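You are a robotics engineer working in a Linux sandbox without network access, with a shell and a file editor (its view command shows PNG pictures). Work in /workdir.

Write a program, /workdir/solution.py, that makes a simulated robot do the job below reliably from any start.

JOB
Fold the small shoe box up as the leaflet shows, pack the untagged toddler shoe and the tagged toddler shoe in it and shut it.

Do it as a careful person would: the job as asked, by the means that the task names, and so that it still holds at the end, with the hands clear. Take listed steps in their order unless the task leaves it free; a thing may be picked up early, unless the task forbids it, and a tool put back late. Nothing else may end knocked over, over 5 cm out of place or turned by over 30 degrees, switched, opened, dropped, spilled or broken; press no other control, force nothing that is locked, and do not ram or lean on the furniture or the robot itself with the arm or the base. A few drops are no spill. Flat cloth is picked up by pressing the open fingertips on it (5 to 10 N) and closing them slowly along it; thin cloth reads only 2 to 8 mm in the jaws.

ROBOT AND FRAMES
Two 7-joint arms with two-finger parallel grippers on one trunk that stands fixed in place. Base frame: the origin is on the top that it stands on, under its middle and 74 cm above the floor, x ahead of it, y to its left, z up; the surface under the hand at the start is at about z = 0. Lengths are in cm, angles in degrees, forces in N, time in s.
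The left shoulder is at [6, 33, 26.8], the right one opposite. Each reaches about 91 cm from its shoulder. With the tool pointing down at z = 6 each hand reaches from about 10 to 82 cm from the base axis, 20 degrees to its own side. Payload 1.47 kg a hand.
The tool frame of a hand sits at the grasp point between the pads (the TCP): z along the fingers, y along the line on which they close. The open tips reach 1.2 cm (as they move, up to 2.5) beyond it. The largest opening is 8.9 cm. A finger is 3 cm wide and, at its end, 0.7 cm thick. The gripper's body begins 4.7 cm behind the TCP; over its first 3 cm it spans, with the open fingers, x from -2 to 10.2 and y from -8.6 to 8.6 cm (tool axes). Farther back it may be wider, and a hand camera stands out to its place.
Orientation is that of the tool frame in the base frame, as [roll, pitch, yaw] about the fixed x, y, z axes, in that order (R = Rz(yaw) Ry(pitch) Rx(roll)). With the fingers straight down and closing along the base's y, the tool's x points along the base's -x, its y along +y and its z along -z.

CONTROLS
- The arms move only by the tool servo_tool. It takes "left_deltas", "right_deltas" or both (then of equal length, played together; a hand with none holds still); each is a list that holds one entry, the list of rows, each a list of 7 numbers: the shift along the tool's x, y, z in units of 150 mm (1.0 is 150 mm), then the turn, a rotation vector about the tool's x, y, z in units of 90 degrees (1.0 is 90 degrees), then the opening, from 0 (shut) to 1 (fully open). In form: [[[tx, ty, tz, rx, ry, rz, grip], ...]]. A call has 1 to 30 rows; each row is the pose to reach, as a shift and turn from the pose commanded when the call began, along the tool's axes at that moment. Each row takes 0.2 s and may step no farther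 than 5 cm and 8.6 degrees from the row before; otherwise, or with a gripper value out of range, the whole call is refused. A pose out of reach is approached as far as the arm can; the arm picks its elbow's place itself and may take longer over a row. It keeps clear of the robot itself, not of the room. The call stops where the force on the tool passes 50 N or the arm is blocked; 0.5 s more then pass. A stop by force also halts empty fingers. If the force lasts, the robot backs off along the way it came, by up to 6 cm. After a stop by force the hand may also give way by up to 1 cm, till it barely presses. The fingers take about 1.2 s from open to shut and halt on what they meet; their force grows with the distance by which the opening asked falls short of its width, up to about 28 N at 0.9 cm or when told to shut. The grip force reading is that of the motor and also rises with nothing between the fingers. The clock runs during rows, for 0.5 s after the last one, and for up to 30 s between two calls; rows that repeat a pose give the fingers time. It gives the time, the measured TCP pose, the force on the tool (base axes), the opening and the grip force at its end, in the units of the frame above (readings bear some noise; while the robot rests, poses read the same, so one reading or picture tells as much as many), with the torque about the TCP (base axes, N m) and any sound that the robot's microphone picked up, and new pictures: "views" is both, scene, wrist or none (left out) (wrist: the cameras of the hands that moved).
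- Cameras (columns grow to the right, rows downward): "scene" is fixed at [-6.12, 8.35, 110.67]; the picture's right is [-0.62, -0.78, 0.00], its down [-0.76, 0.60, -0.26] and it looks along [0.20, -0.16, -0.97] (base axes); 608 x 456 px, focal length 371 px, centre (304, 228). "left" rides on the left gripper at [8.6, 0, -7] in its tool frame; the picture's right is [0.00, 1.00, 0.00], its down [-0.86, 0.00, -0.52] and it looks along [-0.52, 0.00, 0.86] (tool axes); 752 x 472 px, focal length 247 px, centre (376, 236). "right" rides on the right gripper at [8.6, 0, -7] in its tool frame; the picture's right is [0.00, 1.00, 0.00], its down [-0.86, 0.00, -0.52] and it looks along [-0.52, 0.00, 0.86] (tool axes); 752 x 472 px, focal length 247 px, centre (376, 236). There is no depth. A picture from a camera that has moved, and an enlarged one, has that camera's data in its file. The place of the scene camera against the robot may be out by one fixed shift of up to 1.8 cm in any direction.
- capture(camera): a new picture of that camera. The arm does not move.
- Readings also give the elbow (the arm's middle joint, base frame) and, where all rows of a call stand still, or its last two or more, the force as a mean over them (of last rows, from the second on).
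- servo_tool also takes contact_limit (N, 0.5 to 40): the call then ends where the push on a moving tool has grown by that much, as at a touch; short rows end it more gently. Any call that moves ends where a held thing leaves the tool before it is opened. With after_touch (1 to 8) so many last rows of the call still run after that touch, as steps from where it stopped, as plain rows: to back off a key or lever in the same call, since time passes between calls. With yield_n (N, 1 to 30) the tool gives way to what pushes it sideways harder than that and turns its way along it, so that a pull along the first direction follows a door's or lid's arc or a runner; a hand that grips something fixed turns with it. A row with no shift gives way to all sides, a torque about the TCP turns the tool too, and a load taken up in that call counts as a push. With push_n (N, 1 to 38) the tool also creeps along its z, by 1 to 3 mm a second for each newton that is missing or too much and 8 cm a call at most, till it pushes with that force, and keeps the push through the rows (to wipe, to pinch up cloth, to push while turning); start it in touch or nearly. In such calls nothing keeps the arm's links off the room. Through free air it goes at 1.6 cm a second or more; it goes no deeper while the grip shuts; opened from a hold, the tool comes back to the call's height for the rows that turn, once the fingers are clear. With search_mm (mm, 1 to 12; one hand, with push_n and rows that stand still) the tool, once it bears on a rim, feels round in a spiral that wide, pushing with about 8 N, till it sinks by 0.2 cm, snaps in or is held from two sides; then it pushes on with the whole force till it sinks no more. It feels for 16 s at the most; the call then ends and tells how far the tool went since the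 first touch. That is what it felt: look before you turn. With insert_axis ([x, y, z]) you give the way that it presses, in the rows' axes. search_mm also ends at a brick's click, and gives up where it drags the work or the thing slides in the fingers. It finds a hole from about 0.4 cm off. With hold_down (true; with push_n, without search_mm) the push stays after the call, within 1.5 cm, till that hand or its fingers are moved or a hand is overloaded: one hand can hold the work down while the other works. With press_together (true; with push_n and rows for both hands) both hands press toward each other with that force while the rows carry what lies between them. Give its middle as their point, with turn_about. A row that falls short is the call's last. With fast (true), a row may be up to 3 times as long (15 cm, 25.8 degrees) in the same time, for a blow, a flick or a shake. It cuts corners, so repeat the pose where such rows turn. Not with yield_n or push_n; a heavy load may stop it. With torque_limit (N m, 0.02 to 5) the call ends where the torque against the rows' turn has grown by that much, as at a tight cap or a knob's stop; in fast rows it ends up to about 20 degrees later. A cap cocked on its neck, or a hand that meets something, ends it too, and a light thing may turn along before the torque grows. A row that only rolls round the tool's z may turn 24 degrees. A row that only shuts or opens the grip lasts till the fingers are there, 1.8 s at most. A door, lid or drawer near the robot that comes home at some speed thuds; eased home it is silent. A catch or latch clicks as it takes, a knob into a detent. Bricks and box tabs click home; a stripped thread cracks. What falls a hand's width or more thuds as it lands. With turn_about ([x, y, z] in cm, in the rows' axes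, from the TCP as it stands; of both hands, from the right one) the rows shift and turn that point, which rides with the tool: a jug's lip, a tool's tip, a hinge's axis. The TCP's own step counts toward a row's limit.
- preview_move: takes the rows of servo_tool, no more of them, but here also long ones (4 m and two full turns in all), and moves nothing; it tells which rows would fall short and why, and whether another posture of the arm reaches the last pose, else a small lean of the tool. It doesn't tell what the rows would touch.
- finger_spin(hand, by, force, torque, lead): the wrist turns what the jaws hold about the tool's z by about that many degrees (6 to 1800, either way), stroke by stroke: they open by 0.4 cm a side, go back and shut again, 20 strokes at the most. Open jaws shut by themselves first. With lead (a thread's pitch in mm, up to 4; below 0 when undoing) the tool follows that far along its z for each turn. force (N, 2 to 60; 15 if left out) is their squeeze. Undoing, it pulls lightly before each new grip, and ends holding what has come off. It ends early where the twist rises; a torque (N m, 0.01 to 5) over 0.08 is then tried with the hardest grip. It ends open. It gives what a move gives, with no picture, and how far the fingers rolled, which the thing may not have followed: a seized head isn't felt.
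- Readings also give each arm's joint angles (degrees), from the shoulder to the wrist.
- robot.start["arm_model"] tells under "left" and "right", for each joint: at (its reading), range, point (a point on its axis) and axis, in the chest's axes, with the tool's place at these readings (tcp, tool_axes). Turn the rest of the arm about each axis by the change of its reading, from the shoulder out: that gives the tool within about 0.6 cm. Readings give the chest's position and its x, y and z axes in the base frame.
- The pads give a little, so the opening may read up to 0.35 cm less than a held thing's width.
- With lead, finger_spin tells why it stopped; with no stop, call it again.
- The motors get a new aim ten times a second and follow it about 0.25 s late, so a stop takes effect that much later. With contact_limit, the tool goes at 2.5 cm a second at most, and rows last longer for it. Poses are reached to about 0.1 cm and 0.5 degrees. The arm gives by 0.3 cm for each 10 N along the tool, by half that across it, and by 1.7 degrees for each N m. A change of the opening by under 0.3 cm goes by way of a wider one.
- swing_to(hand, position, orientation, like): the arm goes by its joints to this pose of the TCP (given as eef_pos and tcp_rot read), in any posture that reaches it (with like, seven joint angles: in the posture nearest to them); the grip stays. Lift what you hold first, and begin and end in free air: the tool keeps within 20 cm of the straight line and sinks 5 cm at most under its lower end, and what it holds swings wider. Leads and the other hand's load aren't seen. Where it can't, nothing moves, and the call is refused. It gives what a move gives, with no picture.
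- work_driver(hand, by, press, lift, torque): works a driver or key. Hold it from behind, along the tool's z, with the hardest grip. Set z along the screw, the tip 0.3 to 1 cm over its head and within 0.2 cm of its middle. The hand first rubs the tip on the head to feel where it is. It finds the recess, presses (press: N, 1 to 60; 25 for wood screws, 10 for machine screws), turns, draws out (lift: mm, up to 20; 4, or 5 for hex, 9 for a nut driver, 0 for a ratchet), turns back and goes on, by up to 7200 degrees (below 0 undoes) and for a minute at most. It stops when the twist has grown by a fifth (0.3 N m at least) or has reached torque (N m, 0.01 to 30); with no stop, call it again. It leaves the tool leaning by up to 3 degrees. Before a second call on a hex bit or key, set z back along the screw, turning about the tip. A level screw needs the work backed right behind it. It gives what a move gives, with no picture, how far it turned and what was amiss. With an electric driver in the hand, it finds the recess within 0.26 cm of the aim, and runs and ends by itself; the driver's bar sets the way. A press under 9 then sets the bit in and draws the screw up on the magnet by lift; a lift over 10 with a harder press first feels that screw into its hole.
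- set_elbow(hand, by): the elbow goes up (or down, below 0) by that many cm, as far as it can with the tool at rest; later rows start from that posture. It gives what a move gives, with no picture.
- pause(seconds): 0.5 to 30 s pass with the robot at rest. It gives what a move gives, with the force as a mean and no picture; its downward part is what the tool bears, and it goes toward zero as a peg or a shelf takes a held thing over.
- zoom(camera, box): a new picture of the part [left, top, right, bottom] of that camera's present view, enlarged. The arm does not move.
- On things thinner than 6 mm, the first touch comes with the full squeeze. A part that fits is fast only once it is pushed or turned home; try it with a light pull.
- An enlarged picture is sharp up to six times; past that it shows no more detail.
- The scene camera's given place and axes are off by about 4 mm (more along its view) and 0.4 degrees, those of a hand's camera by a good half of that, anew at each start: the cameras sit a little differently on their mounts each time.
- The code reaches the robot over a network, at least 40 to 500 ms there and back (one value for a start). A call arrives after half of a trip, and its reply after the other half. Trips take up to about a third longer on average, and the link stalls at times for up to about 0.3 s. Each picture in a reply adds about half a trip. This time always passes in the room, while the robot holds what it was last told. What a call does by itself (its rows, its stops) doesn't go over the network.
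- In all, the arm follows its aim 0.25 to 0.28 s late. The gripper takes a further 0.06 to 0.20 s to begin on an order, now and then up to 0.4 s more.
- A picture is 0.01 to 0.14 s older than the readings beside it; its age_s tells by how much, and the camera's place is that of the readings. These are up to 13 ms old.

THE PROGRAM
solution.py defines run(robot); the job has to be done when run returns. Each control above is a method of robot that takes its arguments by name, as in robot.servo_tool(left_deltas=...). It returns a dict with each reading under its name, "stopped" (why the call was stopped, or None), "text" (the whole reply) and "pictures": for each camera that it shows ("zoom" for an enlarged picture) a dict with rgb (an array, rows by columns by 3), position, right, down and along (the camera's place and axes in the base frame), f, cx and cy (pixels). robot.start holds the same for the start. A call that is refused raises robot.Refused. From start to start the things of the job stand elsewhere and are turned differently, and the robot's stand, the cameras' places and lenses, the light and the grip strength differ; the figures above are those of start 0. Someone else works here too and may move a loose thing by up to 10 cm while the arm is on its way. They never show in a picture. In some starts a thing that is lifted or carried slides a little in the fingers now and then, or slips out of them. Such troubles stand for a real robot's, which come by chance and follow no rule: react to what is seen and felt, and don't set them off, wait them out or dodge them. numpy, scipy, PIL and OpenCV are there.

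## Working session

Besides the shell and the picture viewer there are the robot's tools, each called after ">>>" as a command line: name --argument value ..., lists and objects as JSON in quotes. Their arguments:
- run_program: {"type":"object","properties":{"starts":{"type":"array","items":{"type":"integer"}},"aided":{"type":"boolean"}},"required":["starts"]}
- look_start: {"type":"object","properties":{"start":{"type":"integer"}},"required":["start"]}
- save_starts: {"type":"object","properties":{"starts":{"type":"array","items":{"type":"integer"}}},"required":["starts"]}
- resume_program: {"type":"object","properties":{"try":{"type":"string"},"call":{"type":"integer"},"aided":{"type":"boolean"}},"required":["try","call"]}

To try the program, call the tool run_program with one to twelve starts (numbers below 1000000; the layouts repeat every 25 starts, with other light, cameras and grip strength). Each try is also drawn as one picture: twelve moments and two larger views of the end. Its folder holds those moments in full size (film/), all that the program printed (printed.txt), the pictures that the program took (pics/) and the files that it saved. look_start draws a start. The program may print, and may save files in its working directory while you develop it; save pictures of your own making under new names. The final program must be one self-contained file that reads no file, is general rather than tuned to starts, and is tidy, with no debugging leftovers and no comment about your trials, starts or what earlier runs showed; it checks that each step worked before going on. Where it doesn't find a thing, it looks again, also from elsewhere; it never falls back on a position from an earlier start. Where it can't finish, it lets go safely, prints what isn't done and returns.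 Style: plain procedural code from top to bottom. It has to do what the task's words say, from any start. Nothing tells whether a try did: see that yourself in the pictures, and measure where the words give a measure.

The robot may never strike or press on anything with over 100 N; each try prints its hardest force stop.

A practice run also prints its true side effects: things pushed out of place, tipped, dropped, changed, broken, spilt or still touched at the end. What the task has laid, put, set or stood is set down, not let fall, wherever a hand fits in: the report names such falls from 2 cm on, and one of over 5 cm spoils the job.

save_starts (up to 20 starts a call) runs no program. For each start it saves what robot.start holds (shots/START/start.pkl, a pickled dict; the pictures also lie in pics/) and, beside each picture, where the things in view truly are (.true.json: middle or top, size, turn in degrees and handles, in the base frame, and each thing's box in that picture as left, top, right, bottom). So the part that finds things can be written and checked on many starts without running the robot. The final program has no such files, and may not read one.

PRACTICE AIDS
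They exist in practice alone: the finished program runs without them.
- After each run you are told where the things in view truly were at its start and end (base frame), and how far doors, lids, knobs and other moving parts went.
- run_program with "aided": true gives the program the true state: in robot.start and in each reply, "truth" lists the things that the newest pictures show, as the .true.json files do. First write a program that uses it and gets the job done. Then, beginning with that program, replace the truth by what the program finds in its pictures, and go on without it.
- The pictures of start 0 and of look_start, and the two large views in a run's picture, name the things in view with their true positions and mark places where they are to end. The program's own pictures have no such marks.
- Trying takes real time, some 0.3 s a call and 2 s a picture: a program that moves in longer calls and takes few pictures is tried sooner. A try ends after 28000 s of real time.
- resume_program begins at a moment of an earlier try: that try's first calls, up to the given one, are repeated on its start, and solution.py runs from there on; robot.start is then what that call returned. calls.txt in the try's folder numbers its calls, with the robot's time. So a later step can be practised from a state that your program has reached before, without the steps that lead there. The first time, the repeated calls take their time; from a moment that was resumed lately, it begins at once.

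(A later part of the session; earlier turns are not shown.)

View /workdir/m.png

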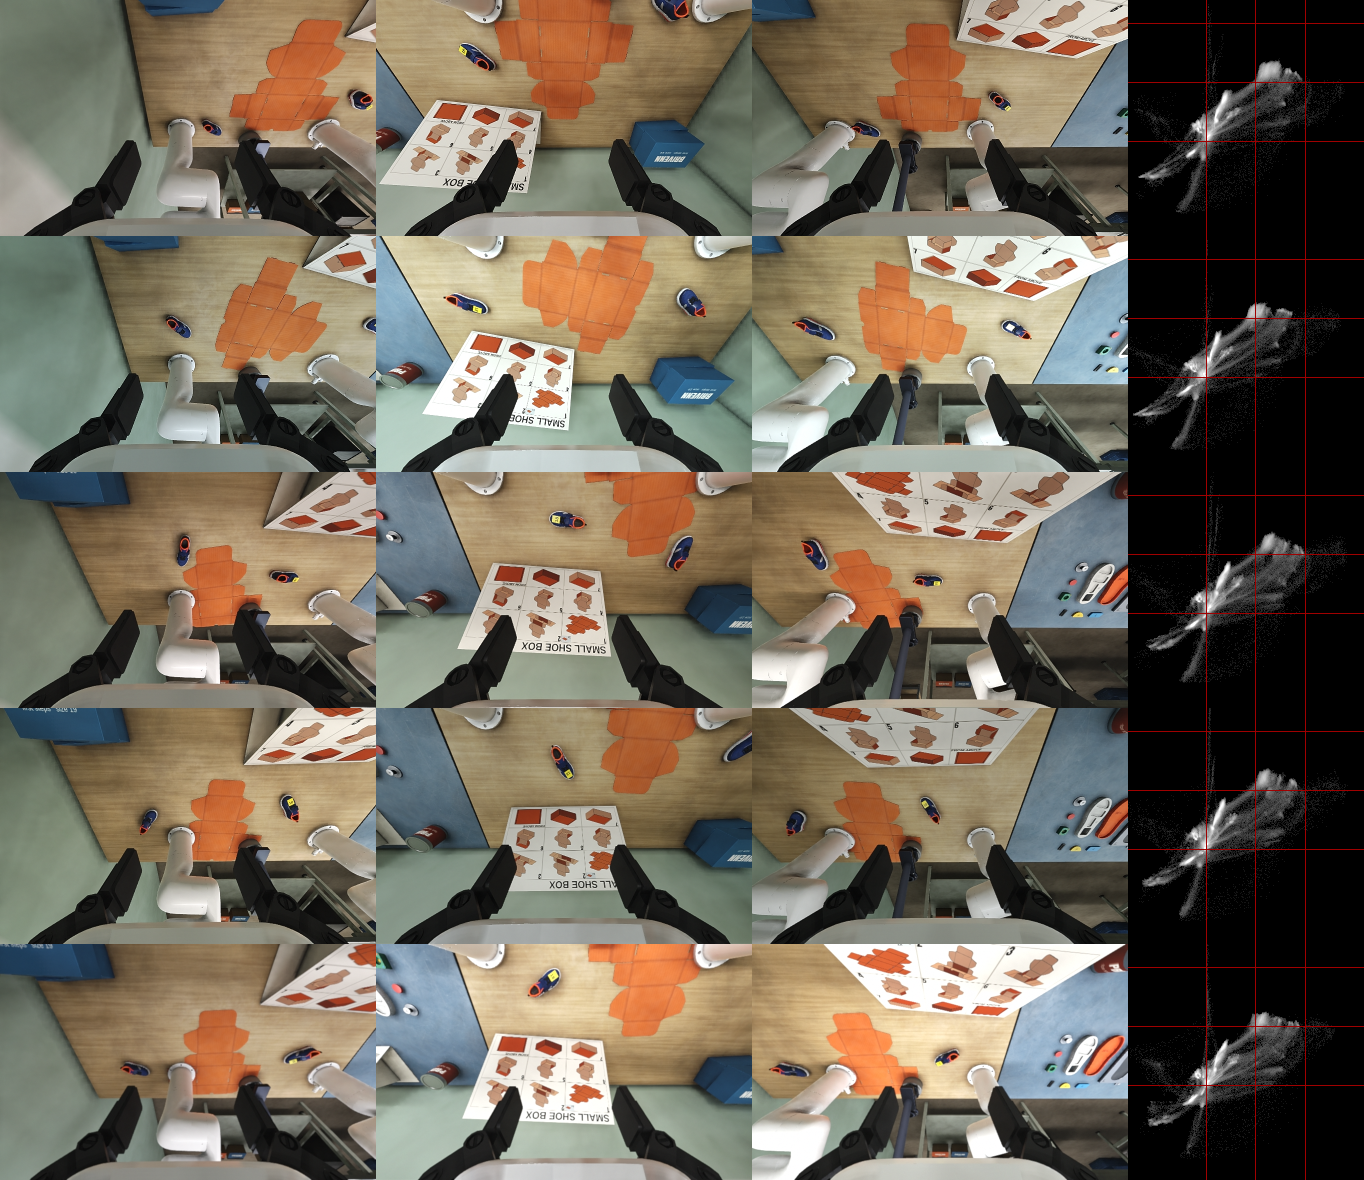

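```bash
cd /workdir; ls dev; wc -l dev/*.py | tail -60
```

```text
a_base.py
b_plan.py
c_steps.py
d_seq.py
data.py
diag.py
e1.py
e10.py
e11.py
e12.py
e13.py
e14.py
e15.py
e16.py
e17.py
e18.py
e19.py
e2.py
e20.py
e21.py
e22.py
e23.py
e24.py
e25.py
e26.py
e27.py
e28.py
e29.py
e3.py
e30.py
e31.py
e32.py
e33.py
e34.py
e4.py
e5.py
e6.py
e7.py
e8.py
e9.py
exe.py
lay.py
lib.py
lib2.py
m2.sh
mk.sh
o.sh
off.py
plan.py
t1.py
t2.py
t3.py
t4.py
t5.py
t6.py
t7.py
t8.py
z_debug.py
   140 dev/a_base.py
   283 dev/b_plan.py
   435 dev/c_steps.py
    40 dev/d_seq.py
    11 dev/data.py
    22 dev/diag.py
    17 dev/e1.py
    13 dev/e10.py
    20 dev/e11.py
    17 dev/e12.py
     9 dev/e13.py
    17 dev/e14.py
     6 dev/e15.py
    18 dev/e16.py
    19 dev/e17.py
    27 dev/e18.py
    26 dev/e19.py
    27 dev/e2.py
    23 dev/e20.py
    12 dev/e21.py
    13 dev/e22.py
    13 dev/e23.py
    16 dev/e24.py
     3 dev/e25.py
    14 dev/e26.py
    17 dev/e27.py
    18 dev/e28.py
    32 dev/e29.py
    25 dev/e3.py
    36 dev/e30.py
    13 dev/e31.py
     9 dev/e32.py
    39 dev/e33.py
    12 dev/e34.py
    19 dev/e4.py
    26 dev/e5.py
    28 dev/e6.py
    21 dev/e7.py
    15 dev/e8.py
    22 dev/e9.py
    93 dev/exe.py
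     9 dev/lay.py
   169 dev/lib.py
   161 dev/lib2.py
    38 dev/off.py
   136 dev/plan.py
    19 dev/t1.py
     3 dev/t2.py
    36 dev/t3.py
    19 dev/t4.py
     5 dev/t5.py
     7 dev/t6.py
     9 dev/t7.py
     2 dev/t8.py
    61 dev/z_debug.py
  2340 total
```

```bash
cd /workdir/dev; cat a_base.py; cat b_plan.py
```

```text
import re

import cv2
import numpy as np
from scipy.spatial.transform import Rotation as Rot

S = {}                      # everything the program knows at the moment
HANDS = ('left', 'right')
TIP = 2.43                  # shut fingertips beyond the TCP
OPEN = 8.88


class Stuck(Exception):
    """The job cannot be carried on."""


# ---------------------------------------------------------------- geometry

def A(*v):
    return np.array(v, float)


X, Y, Z = np.eye(3)


def cos(a):
    return np.cos(np.radians(a))


def sin(a):
    return np.sin(np.radians(a))


def norm(v):
    return np.linalg.norm(v, axis=-1, keepdims=True)


def dot(a, b):
    return (a * b).sum(-1, keepdims=True)


def unit(v):
    return np.asarray(v, float) / (norm(v) + 1e-9)


def square(v, z):
    return unit(v - dot(v, z) * z)


def wrap(a):
    return (a + 180) % 360 - 180


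def rot(axis, deg):
    return Rot.from_rotvec(np.radians(deg)[..., None] * unit(axis)).as_matrix()


def frame(z, x):
    z = unit(z)
    x = square(np.asarray(x, float), z)
    return np.column_stack([x, np.cross(z, x), z])


def turn(Ra, Rb):
    return Rot.from_matrix(Ra.T @ Rb).as_rotvec()


def tip(g):
    """How far the fingertips reach beyond the TCP at the opening g."""
    return -3.2 + np.sqrt(5.7 ** 2 - (g * OPEN / 2 - .85) ** 2)


# ---------------------------------------------------------------- robot calls

def other(h):
    return HANDS[h == 'left']


def measured(h):
    r = S['reply']
    return A(*r[h + '_eef_pos']), Rot.from_euler('xyz', r[h + '_tcp_rot'], degrees=True).as_matrix()


def joints(h):
    return A(*S['reply'][h + '_joint angles'])


def force(h):
    return A(*S['reply'].get(h + '_mean force', S['reply'][h + '_wrist_force']))


def width(h):
    return S['reply'][h + '_width']


def call(name, **kw):
    r = getattr(S['robot'], name)(**kw)
    if 'left_eef_pos' in r:
        S['reply'] = r
        S['clicks'] += r.get('heard', '').count('click')
    return r


def go(h, *path, v=4., w=8., hold=0, sync=False, loaded=False, **kw):
    """Lead a hand through poses (position, axes, opening; None keeps a value), v cm and w degrees
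    a row. True if it arrived."""
    rows, a = [], S[h]
    for goal in path:
        b = [old if new is None else new for old, new in zip(a, (*goal, None, None))]
        d = turn(a[1], b[1])
        n = int(max(np.linalg.norm(b[0] - a[0]) / v, np.degrees(np.linalg.norm(d)) / w)) + 1
        rows += [(a[0] + (b[0] - a[0]) * t, a[1] @ Rot.from_rotvec(d * t).as_matrix(), a[2] + (b[2] - a[2]) * t)
                 for t in np.arange(1, n + 1) / n]
        a = b
    rows += rows[-1:] * hold
    while rows:
        p0, R0, _ = S[h]
        deltas = [[*(R0.T @ (p - p0) / 15).tolist(), *(turn(R0, R) / (np.pi / 2)).tolist(), float(np.clip(g, 0, 1))]
                  for p, R, g in rows[:30]]
        r = call('servo_tool', views='none', **{h + '_deltas': [deltas]}, **kw)
        why = r['stopped'] or ''
        if 'held thing left' in why and not loaded:
            rows = rows[max(int(re.search(r'row (\d+)', why)[1]) - 2, 0):]
            S[h] = *measured(h), rows[0][2]
            continue
        S[h], rows = rows[:30][-1], rows[30:]
        short = bool(why) or 'as far as the arm can' in r['text']
        if short or 'push_n' in kw or (sync and not rows):
            S[h] = *measured(h), S[h][2]
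        if short:
            return False
    return True


def grip(h, g, hold=2):
    go(h, (None, None, g), hold=hold)


def lift(h, dz):
    return go(h, (S[h][0] + dz * Z,), hold=1, sync=True)


# ---------------------------------------------------------------- the blank
# Box frame: u across the base, v toward the lid, z up. A place is (x, y, yaw) of that frame.

def mirrored(*half):
    return A(*half, *[(-u, v) for u, v in half[::-1]])


# name: (parent, point on the crease, outward direction, outline when flat)
PANELS = {
    'base': (None, (0, 0), (1, 0), mirrored((8.05, -5.7), (8.05, 5.7))),
    'front': ('base', (0, -5.7), (0, -1), mirrored((7.85, -12), (7.85, -5.7))),
    'back': ('base', (0, 5.7), (0, 1), mirrored((7.85, 5.7), (7.85, 12.17))),
    'lid': ('back', (0, 12.17), (0, 1), mirrored((7.25, 12.17), (7.25, 23.27))),
    'tuck': ('lid', (0, 23.27), (0, 1), mirrored((7, 23.27), (7, 27.6), (5.2, 29.4))),
}
for s in (1, -1):
    EAR = A((7.85, 5.9), (13.2, 5.9), (13.2, 10.4), (10.8, 11.8), (7.85, 11.95))
    PANELS['front ear', s] = 'front', (7.8 * s, 0), (s, 0), EAR * (s, -1)
    PANELS['back ear', s] = 'back', (7.8 * s, 0), (s, 0), EAR * (s, 1)
    PANELS['wing', s] = 'lid', (7.25 * s, 0), (s, 0), A((7.25, 12.5), (10.8, 14.2), (12.95, 17.2), (12.95, 21.1), (7.25, 22.9)) * (s, 1)
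    for name, parent, u0, u1, v in (('outer', 'base', 8.05, 14.45, 5.82), ('top', ('outer', s), 14.45, 14.92, 5.82), ('inner', ('top', s), 14.92, 21.3, 5.45)):
        PANELS[name, s] = parent, (u0 * s, 0), (s, 0), A((u0, -v), (u1, -v), (u1, v), (u0, v)) * (s, 1)


def panels(fold):
    """The corners of each panel in the box frame, with the creases at the angles in fold."""
    moved, out = {None: (np.eye(3), .09 * Z)}, {}
    for name, (parent, point, way, outline) in PANELS.items():
        R, t = moved[parent]
        Q, point = rot(A(way[1], -way[0], 0), fold.get(name, 0)), A(*point, 0)
        R, t = moved[name] = R @ Q, t + R @ (point - Q @ point)
        out[name] = outline @ R[:, :2].T + t
    return out


def card_points(*folds):
    pts = []
    for fold in folds:
        for corners in panels(fold).values():
            for a, b in zip(corners, np.roll(corners, 1, 0)):
                pts += [*np.linspace(a, b, int(np.linalg.norm(a - b) / 3) + 2), (a + b) / 4 + corners.mean(0) / 2]
    pts = A(*pts)
    return pts[np.unique(np.round(pts / 1.5), axis=0, return_index=True)[1]]


def placed(places, p, R=None):
    """Box-frame points p (and axes R) at each of the places."""
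    B = rot(Z, places[:, 2])
    P = places[:, None] * (1, 1, 0) + p @ np.swapaxes(B, 1, 2)
    return P if R is None else (P, B[:, None] @ R)


def world(q, place=None):
    place = S['place'] if place is None else place
    B = rot(Z, place[2])
    return place * (1, 1, 0) + B @ q[0], B @ q[1], q[2]


def pose(point, R, g=0, on=None):
    """The pose that puts a point of the tool (the middle between the tips by default) at this point."""
    return A(*point) - R @ (tip(g) * Z if on is None else on), R, g


def raised(q, dz=9):
    return q[0] + dz * Z, q[1], q[2]


# ---------------------------------------------------------------- room for the arms

SHOULDER = {'left': A(6, 33, 26.8), 'right': A(6, -33, 26.8)}
# Spheres (x, y, z, radius in the tool frame) round the fingers, gripper, camera and wrist
BALLS = A((0, 0, .5, 1.8), (0, 3.2, -3.6, 2), (0, -3.2, -3.6, 2), (.4, 2.3, -7.5, 3.3), (.4, -2.3, -7.5, 3.3),
          (0, 1.3, -12.5, 4), (0, -1.3, -12.5, 4), (-4.3, 0, -10.2, 2.3), (9.2, 0, -8.3, 2.4), (5.8, 0, -11, 1.3),
          (0, 0, -18.5, 4.2), (0, 0, -24.7, 4.8))
RADII = np.r_[BALLS[:, 3], 5.5, 6, 6, 6.5, 8, 6.5]      # then four on the forearm, the elbow and the upper arm
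WRIST, ELBOW = 12, 16
CORNER = A(-40, -90, 0)
GRID = np.stack(np.meshgrid(np.arange(130), np.arange(190), indexing='ij'), -1) + CORNER[:2]
PLACES = np.stack(np.meshgrid(np.arange(12, 47, 2.), np.arange(-20, 45, 2.), np.arange(-180, 180, 10.)), -1).reshape(-1, 3)


def distances(mask):
    outside, inside = (cv2.distanceTransform(m.astype(np.uint8), cv2.DIST_L2, 5) for m in (~mask, mask))
    return outside - inside - .5 + mask


def disc(x, y, r):
    return norm(GRID - (x, y))[..., 0] - r


def field(things):
    """Distance to the nearest of the things (footprint distances, height) on a 1 cm grid."""
    out = np.full((130, 190, 70), 99, np.float32)
    for d, top in things:
        d, up = d[..., None], np.arange(70) - top
        out = np.minimum(out, np.where(up > 0, np.hypot(np.maximum(d, 0), up), d), dtype=np.float32)
    return out


def set_room(things):
    S['loose'] = field(things + [(S['wall'] - GRID[..., 1], 200)])
    S['room'] = np.minimum(S['loose'], field([(disc(0, 0, 3), 200), (disc(0, 0, 5.5), 10), (disc(6, 0, 4), 9)]))


def gap(P, name='room'):
    i = np.clip(P - CORNER + .5, 0, (129, 189, 69)).astype(int)
    return S[name][i[..., 0], i[..., 1], i[..., 2]]


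def base_gap(P, h, r=6.8, top=30):
    return np.hypot(norm(P[..., :2] - SHOULDER[h][:2])[..., 0], np.maximum(P[..., 2] - top, 0)) - r


def card_room(places, pts):
    """Flat card slides under the robot's feet; raised card has to keep off them."""
    high = placed(places, pts[pts[:, 2] > .6])
    return np.minimum(gap(placed(places, pts), 'loose').min(1), np.min([gap(high), *[base_gap(high, h) for h in HANDS]], 0).min(1, initial=99))


def arm_balls(h, P, R, g, elbow, wrist):
    b = BALLS[:, :3].copy()
    b[:3] += g * A((0, 0, -1), (0, 3.6, -2.2), (0, -3.6, -2.2))
    links = [wrist + (elbow - wrist) * t for t in (0, .25, .5, .75, 1)] + [(elbow + SHOULDER[h]) / 2]
    return np.concatenate([P[..., None, :] + b @ np.swapaxes(R, -1, -2), np.stack(links, -2)], -2)


def free_room(h, balls):
    near = balls[..., :14, :]
    shoulder = norm(near - SHOULDER[other(h)] - 4 * Z)[..., 0] - 14.5
    bases = (np.min([base_gap(near, h, 5.5), base_gap(near, other(h)), shoulder], 0) - RADII[:14]).min(-1)
    return np.minimum(np.minimum((gap(balls) - RADII).min(-1), bases), S['wall'] - 12 - balls[..., ELBOW, 1])


def apart(a, b):
    d = norm(a[..., 1:, None, :] - b[..., None, 1:, :])[..., 0] - RADII[1:, None] - RADII[1:]
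    return d.min((-1, -2))


def reach(h, P, R, g, swivel):
    """Margin, wrist roll and body spheres of an arm at tool poses, its elbow swung out by swivel."""
    z = R[..., 2]
    flange = P - 24.68 * z - SHOULDER[h]
    m = square(flange * (1, 1, 0), z)
    for _ in range(4):
        wrist = flange - 7.6 * m
        D, a = norm(wrist), unit(wrist)
        n = square(Z, a)
        n = n * cos(swivel) + np.cross(a, n) * sin(swivel)
        upper = np.arccos(np.clip((D * D - 346.5) / (59.54 * D), -1, 1))
        fore = np.arccos(np.clip((D * D + 346.5) / (70.22 * D), -1, 1)) + .2225
        f = a * np.cos(fore) - n * np.sin(fore)
        f = f - dot(f, z) * z
        m = square(f * np.sign(dot(f, m)) + .15 * m, z)
    balls = arm_balls(h, P, R, g, SHOULDER[h] + 29.77 * (a * np.cos(upper) + n * np.sin(upper)), SHOULDER[h] + wrist)
    roll = np.arctan2(dot(m, R[..., 1]), dot(m, R[..., 0]))[..., 0]
    return np.minimum(np.minimum(D - 14.5, 63 - D)[..., 0], free_room(h, balls)), roll, balls


def path_room(h, P, R, g, swivel):
    """The same over paths (the last axis but the coordinates), on which the wrist cannot flip."""
    m, roll, balls = reach(h, P, R, g, swivel)
    roll = np.degrees(np.abs(np.unwrap(roll))).max(-1)
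    return np.minimum(np.minimum(m.min(-1), (170 - roll) / 5), 3) - abs(swivel) / 40, balls


def ways(h, places, options):
    """For each option (what, key poses) and swivel: margins and body spheres at the places."""
    out = []
    for option in options[h] if isinstance(options, dict) else options:
        keys = option[1]
        P, R = placed(places, A(*[q[0] for q in keys]), A(*[q[1] for q in keys]))
        out += [(*path_room(h, P, R, max(q[2] for q in keys), swivel), (h, *option, swivel)) for swivel in (0, -30, 30)]
    return out


def judge(step, places):
    """The best margin of a step (card, options of the working hand, of the holding hand) at each
    place, and the ways of the two hands that give it."""
    card, work, aid = step
    limit = card_room(places, card) + 1.5
    best, how = np.full(len(places), -99.), np.empty(len(places), object)
    ok = np.flatnonzero(limit > 0)
    for h in HANDS:
        helpers = ways(other(h), places[ok], aid)
        for m, balls, way in ways(h, places[ok], work):
            for m2, balls2, way2 in helpers or [(m, None, None)]:
                both = np.minimum(np.minimum(m, m2), limit[ok])
                k = np.flatnonzero(both > np.maximum(best[ok], -2))
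                both = both[k]
                if aid:
                    both = np.minimum(both, apart(balls[k], balls2[k, -1:]).min(1))
                up = both > best[ok[k]]
                best[ok[k[up]]] = both[up]
                how[ok[k[up]]] = dict(work=way, aid=way2)
    return best, how


# ---------------------------------------------------------------- moving the arms through the room

def forward(h, q):
    """Tool pose, and points on and directions of the joint axes, at joint angles q."""
    m = S['model'][h]
    R, t, points, axes = np.broadcast_to(np.eye(3), (*q.shape[:-1], 3, 3)), 26.8 * Z, [], []
    for k in range(7):
        p, Q = A(*m['point'][k]), rot(m['axis'][k], q[..., k] - m['at'][k])
        points.append(R @ p + t)
        axes.append(R @ A(*m['axis'][k]))
        t, R = t + (R @ (p - Q @ p)[..., None])[..., 0], R @ Q
    return R @ A(*m['tcp']) + t, R @ A(*m['tool_axes']).T, A(*points), A(*axes)


def posture(h, p, R, swivel):
    balls = reach(h, p, R, 0, swivel)[2]
    wrist = balls[WRIST] - SHOULDER[h]
    low, high = A(*S['model'][h]['range']).T
    found = []
    for roll in (-110, 110):
        q = A(-np.sign(SHOULDER[h][1]) * np.degrees(np.arctan2(wrist[1], wrist[0])), 0, 0, 120, 0, 60, roll)
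        for weight in [1] * 25 + [1e-3] * 10:
            P, Q, points, axes = forward(h, q)
            e = np.r_[(p - P) / 30, Rot.from_matrix(R @ Q.T).as_rotvec(), weight * (balls[ELBOW] - points[3]) / 30]
            J = np.vstack([np.cross(axes, P - points).T / 30, axes.T,
                           weight * np.cross(axes, points[3] - points).T / 30 * (np.arange(7) < 3)])
            d = np.linalg.solve(J.T @ J + 1e-3 * np.eye(7), J.T @ e)
            q = np.clip(q + np.degrees(d) * min(1, .4 / (np.abs(d).max() + 1e-9)), low + 1, high - 1)
        found.append((np.linalg.norm(e[:6]) * 100 + (abs(q[2]) + abs(q[4])) / 90, tuple(q)))
    return A(*min(found)[1])


def body(h, q):
    P, R, points, _ = forward(h, q)
    return arm_balls(h, P, R, S[h][2], points[3], points[5])


def posture_room(h, q):
    """Clearances of an arm from the room, the card, the table and the other arm, and of the shoe it holds."""
    b = body(h, q)
    card = placed(S['place'][None], card_points(S['fold']))[0]
    card = card[card[:, 2] > 1]
    near = norm(b[:, :WRIST, None] - card)[..., 0].min(-1, initial=99)
    load = np.min([gap(b[:, 0]), b[:, 0, 2], near[:, 0]], 0) - (8.5 if S['load'] == h else 0)
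    return np.stack([free_room(h, b), (near - RADII[:WRIST]).min(-1), (b[..., 2] - RADII).min(-1) - 2,
                     apart(b, body(other(h), joints(other(h)))), load], -1)


def transfer(h, goal, swivel=0):
    """Take a hand by its joints to a pose in free air, round whatever is in the way."""
    if abs(goal[2] - S[h][2]) > .01:
        grip(h, goal[2], 0)
    q0, q1 = joints(h), posture(h, goal[0], goal[1], swivel)
    low, high = A(*S['model'][h]['range']).T
    m0, m1 = posture_room(h, A(q0, q1)) - .3
    t = np.linspace(0, 1, 9)[:, None]
    part = np.r_[t, t + 1, t + 2] / 3
    enough = np.minimum(2.2, np.minimum(m0 + 5 * part ** 2, m1 + 5 * (1 - part) ** 2))
    random = np.random.default_rng(0)
    best = -99, None, 0
    for spread in (0, 10, 20, 20, 30, 30, 40, 40):
        via = np.linspace(q0, q1, 4) + random.normal(0, spread, (40 if spread else 1, 4, 7)) * A(0, 1, 1, 0)[:, None]
        via[:, 1:3] = np.clip(via[:, 1:3], np.maximum(low + 3, (-180, -70, -180, 30, -100, 0, -180)), high - 8)
        q = via[:, :3, None] * (1 - t) + via[:, 1:, None] * t
        room = posture_room(h, q.reshape(-1, 7)).reshape(len(via), *enough.shape)
        lack = np.maximum(enough - room, 0).max((1, 2))
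        k = np.argmin(lack + 1e-4 * np.abs(np.diff(via, axis=1)).sum((1, 2)))
        if -lack[k] > best[0]:
            best = -lack[k], via[k, 1:] if spread or np.abs(q1 - q0).max() > 90 else [q1], (np.minimum(enough, 0) - room[k]).max()
        if not lack[k]:
            break
    if best[2] > 1:
        raise Stuck('no free way for the %s arm' % h)
    for q in best[1]:
        p, R = forward(h, q)[:2]
        try:
            stopped = call('swing_to', hand=h, position=p.tolist(), like=q.tolist(),
                           orientation=Rot.from_matrix(R).as_euler('xyz', degrees=True).tolist())['stopped']
        except S['robot'].Refused as e:
            print('refused', h, joints(h), q, e)
            stopped = not go(h, *zip(*forward(h, np.linspace(joints(h), q, 8))[:2]), v=3, hold=1)
        S[h] = *measured(h), goal[2]
        if stopped:
            raise Stuck('the %s arm met something' % h)
```

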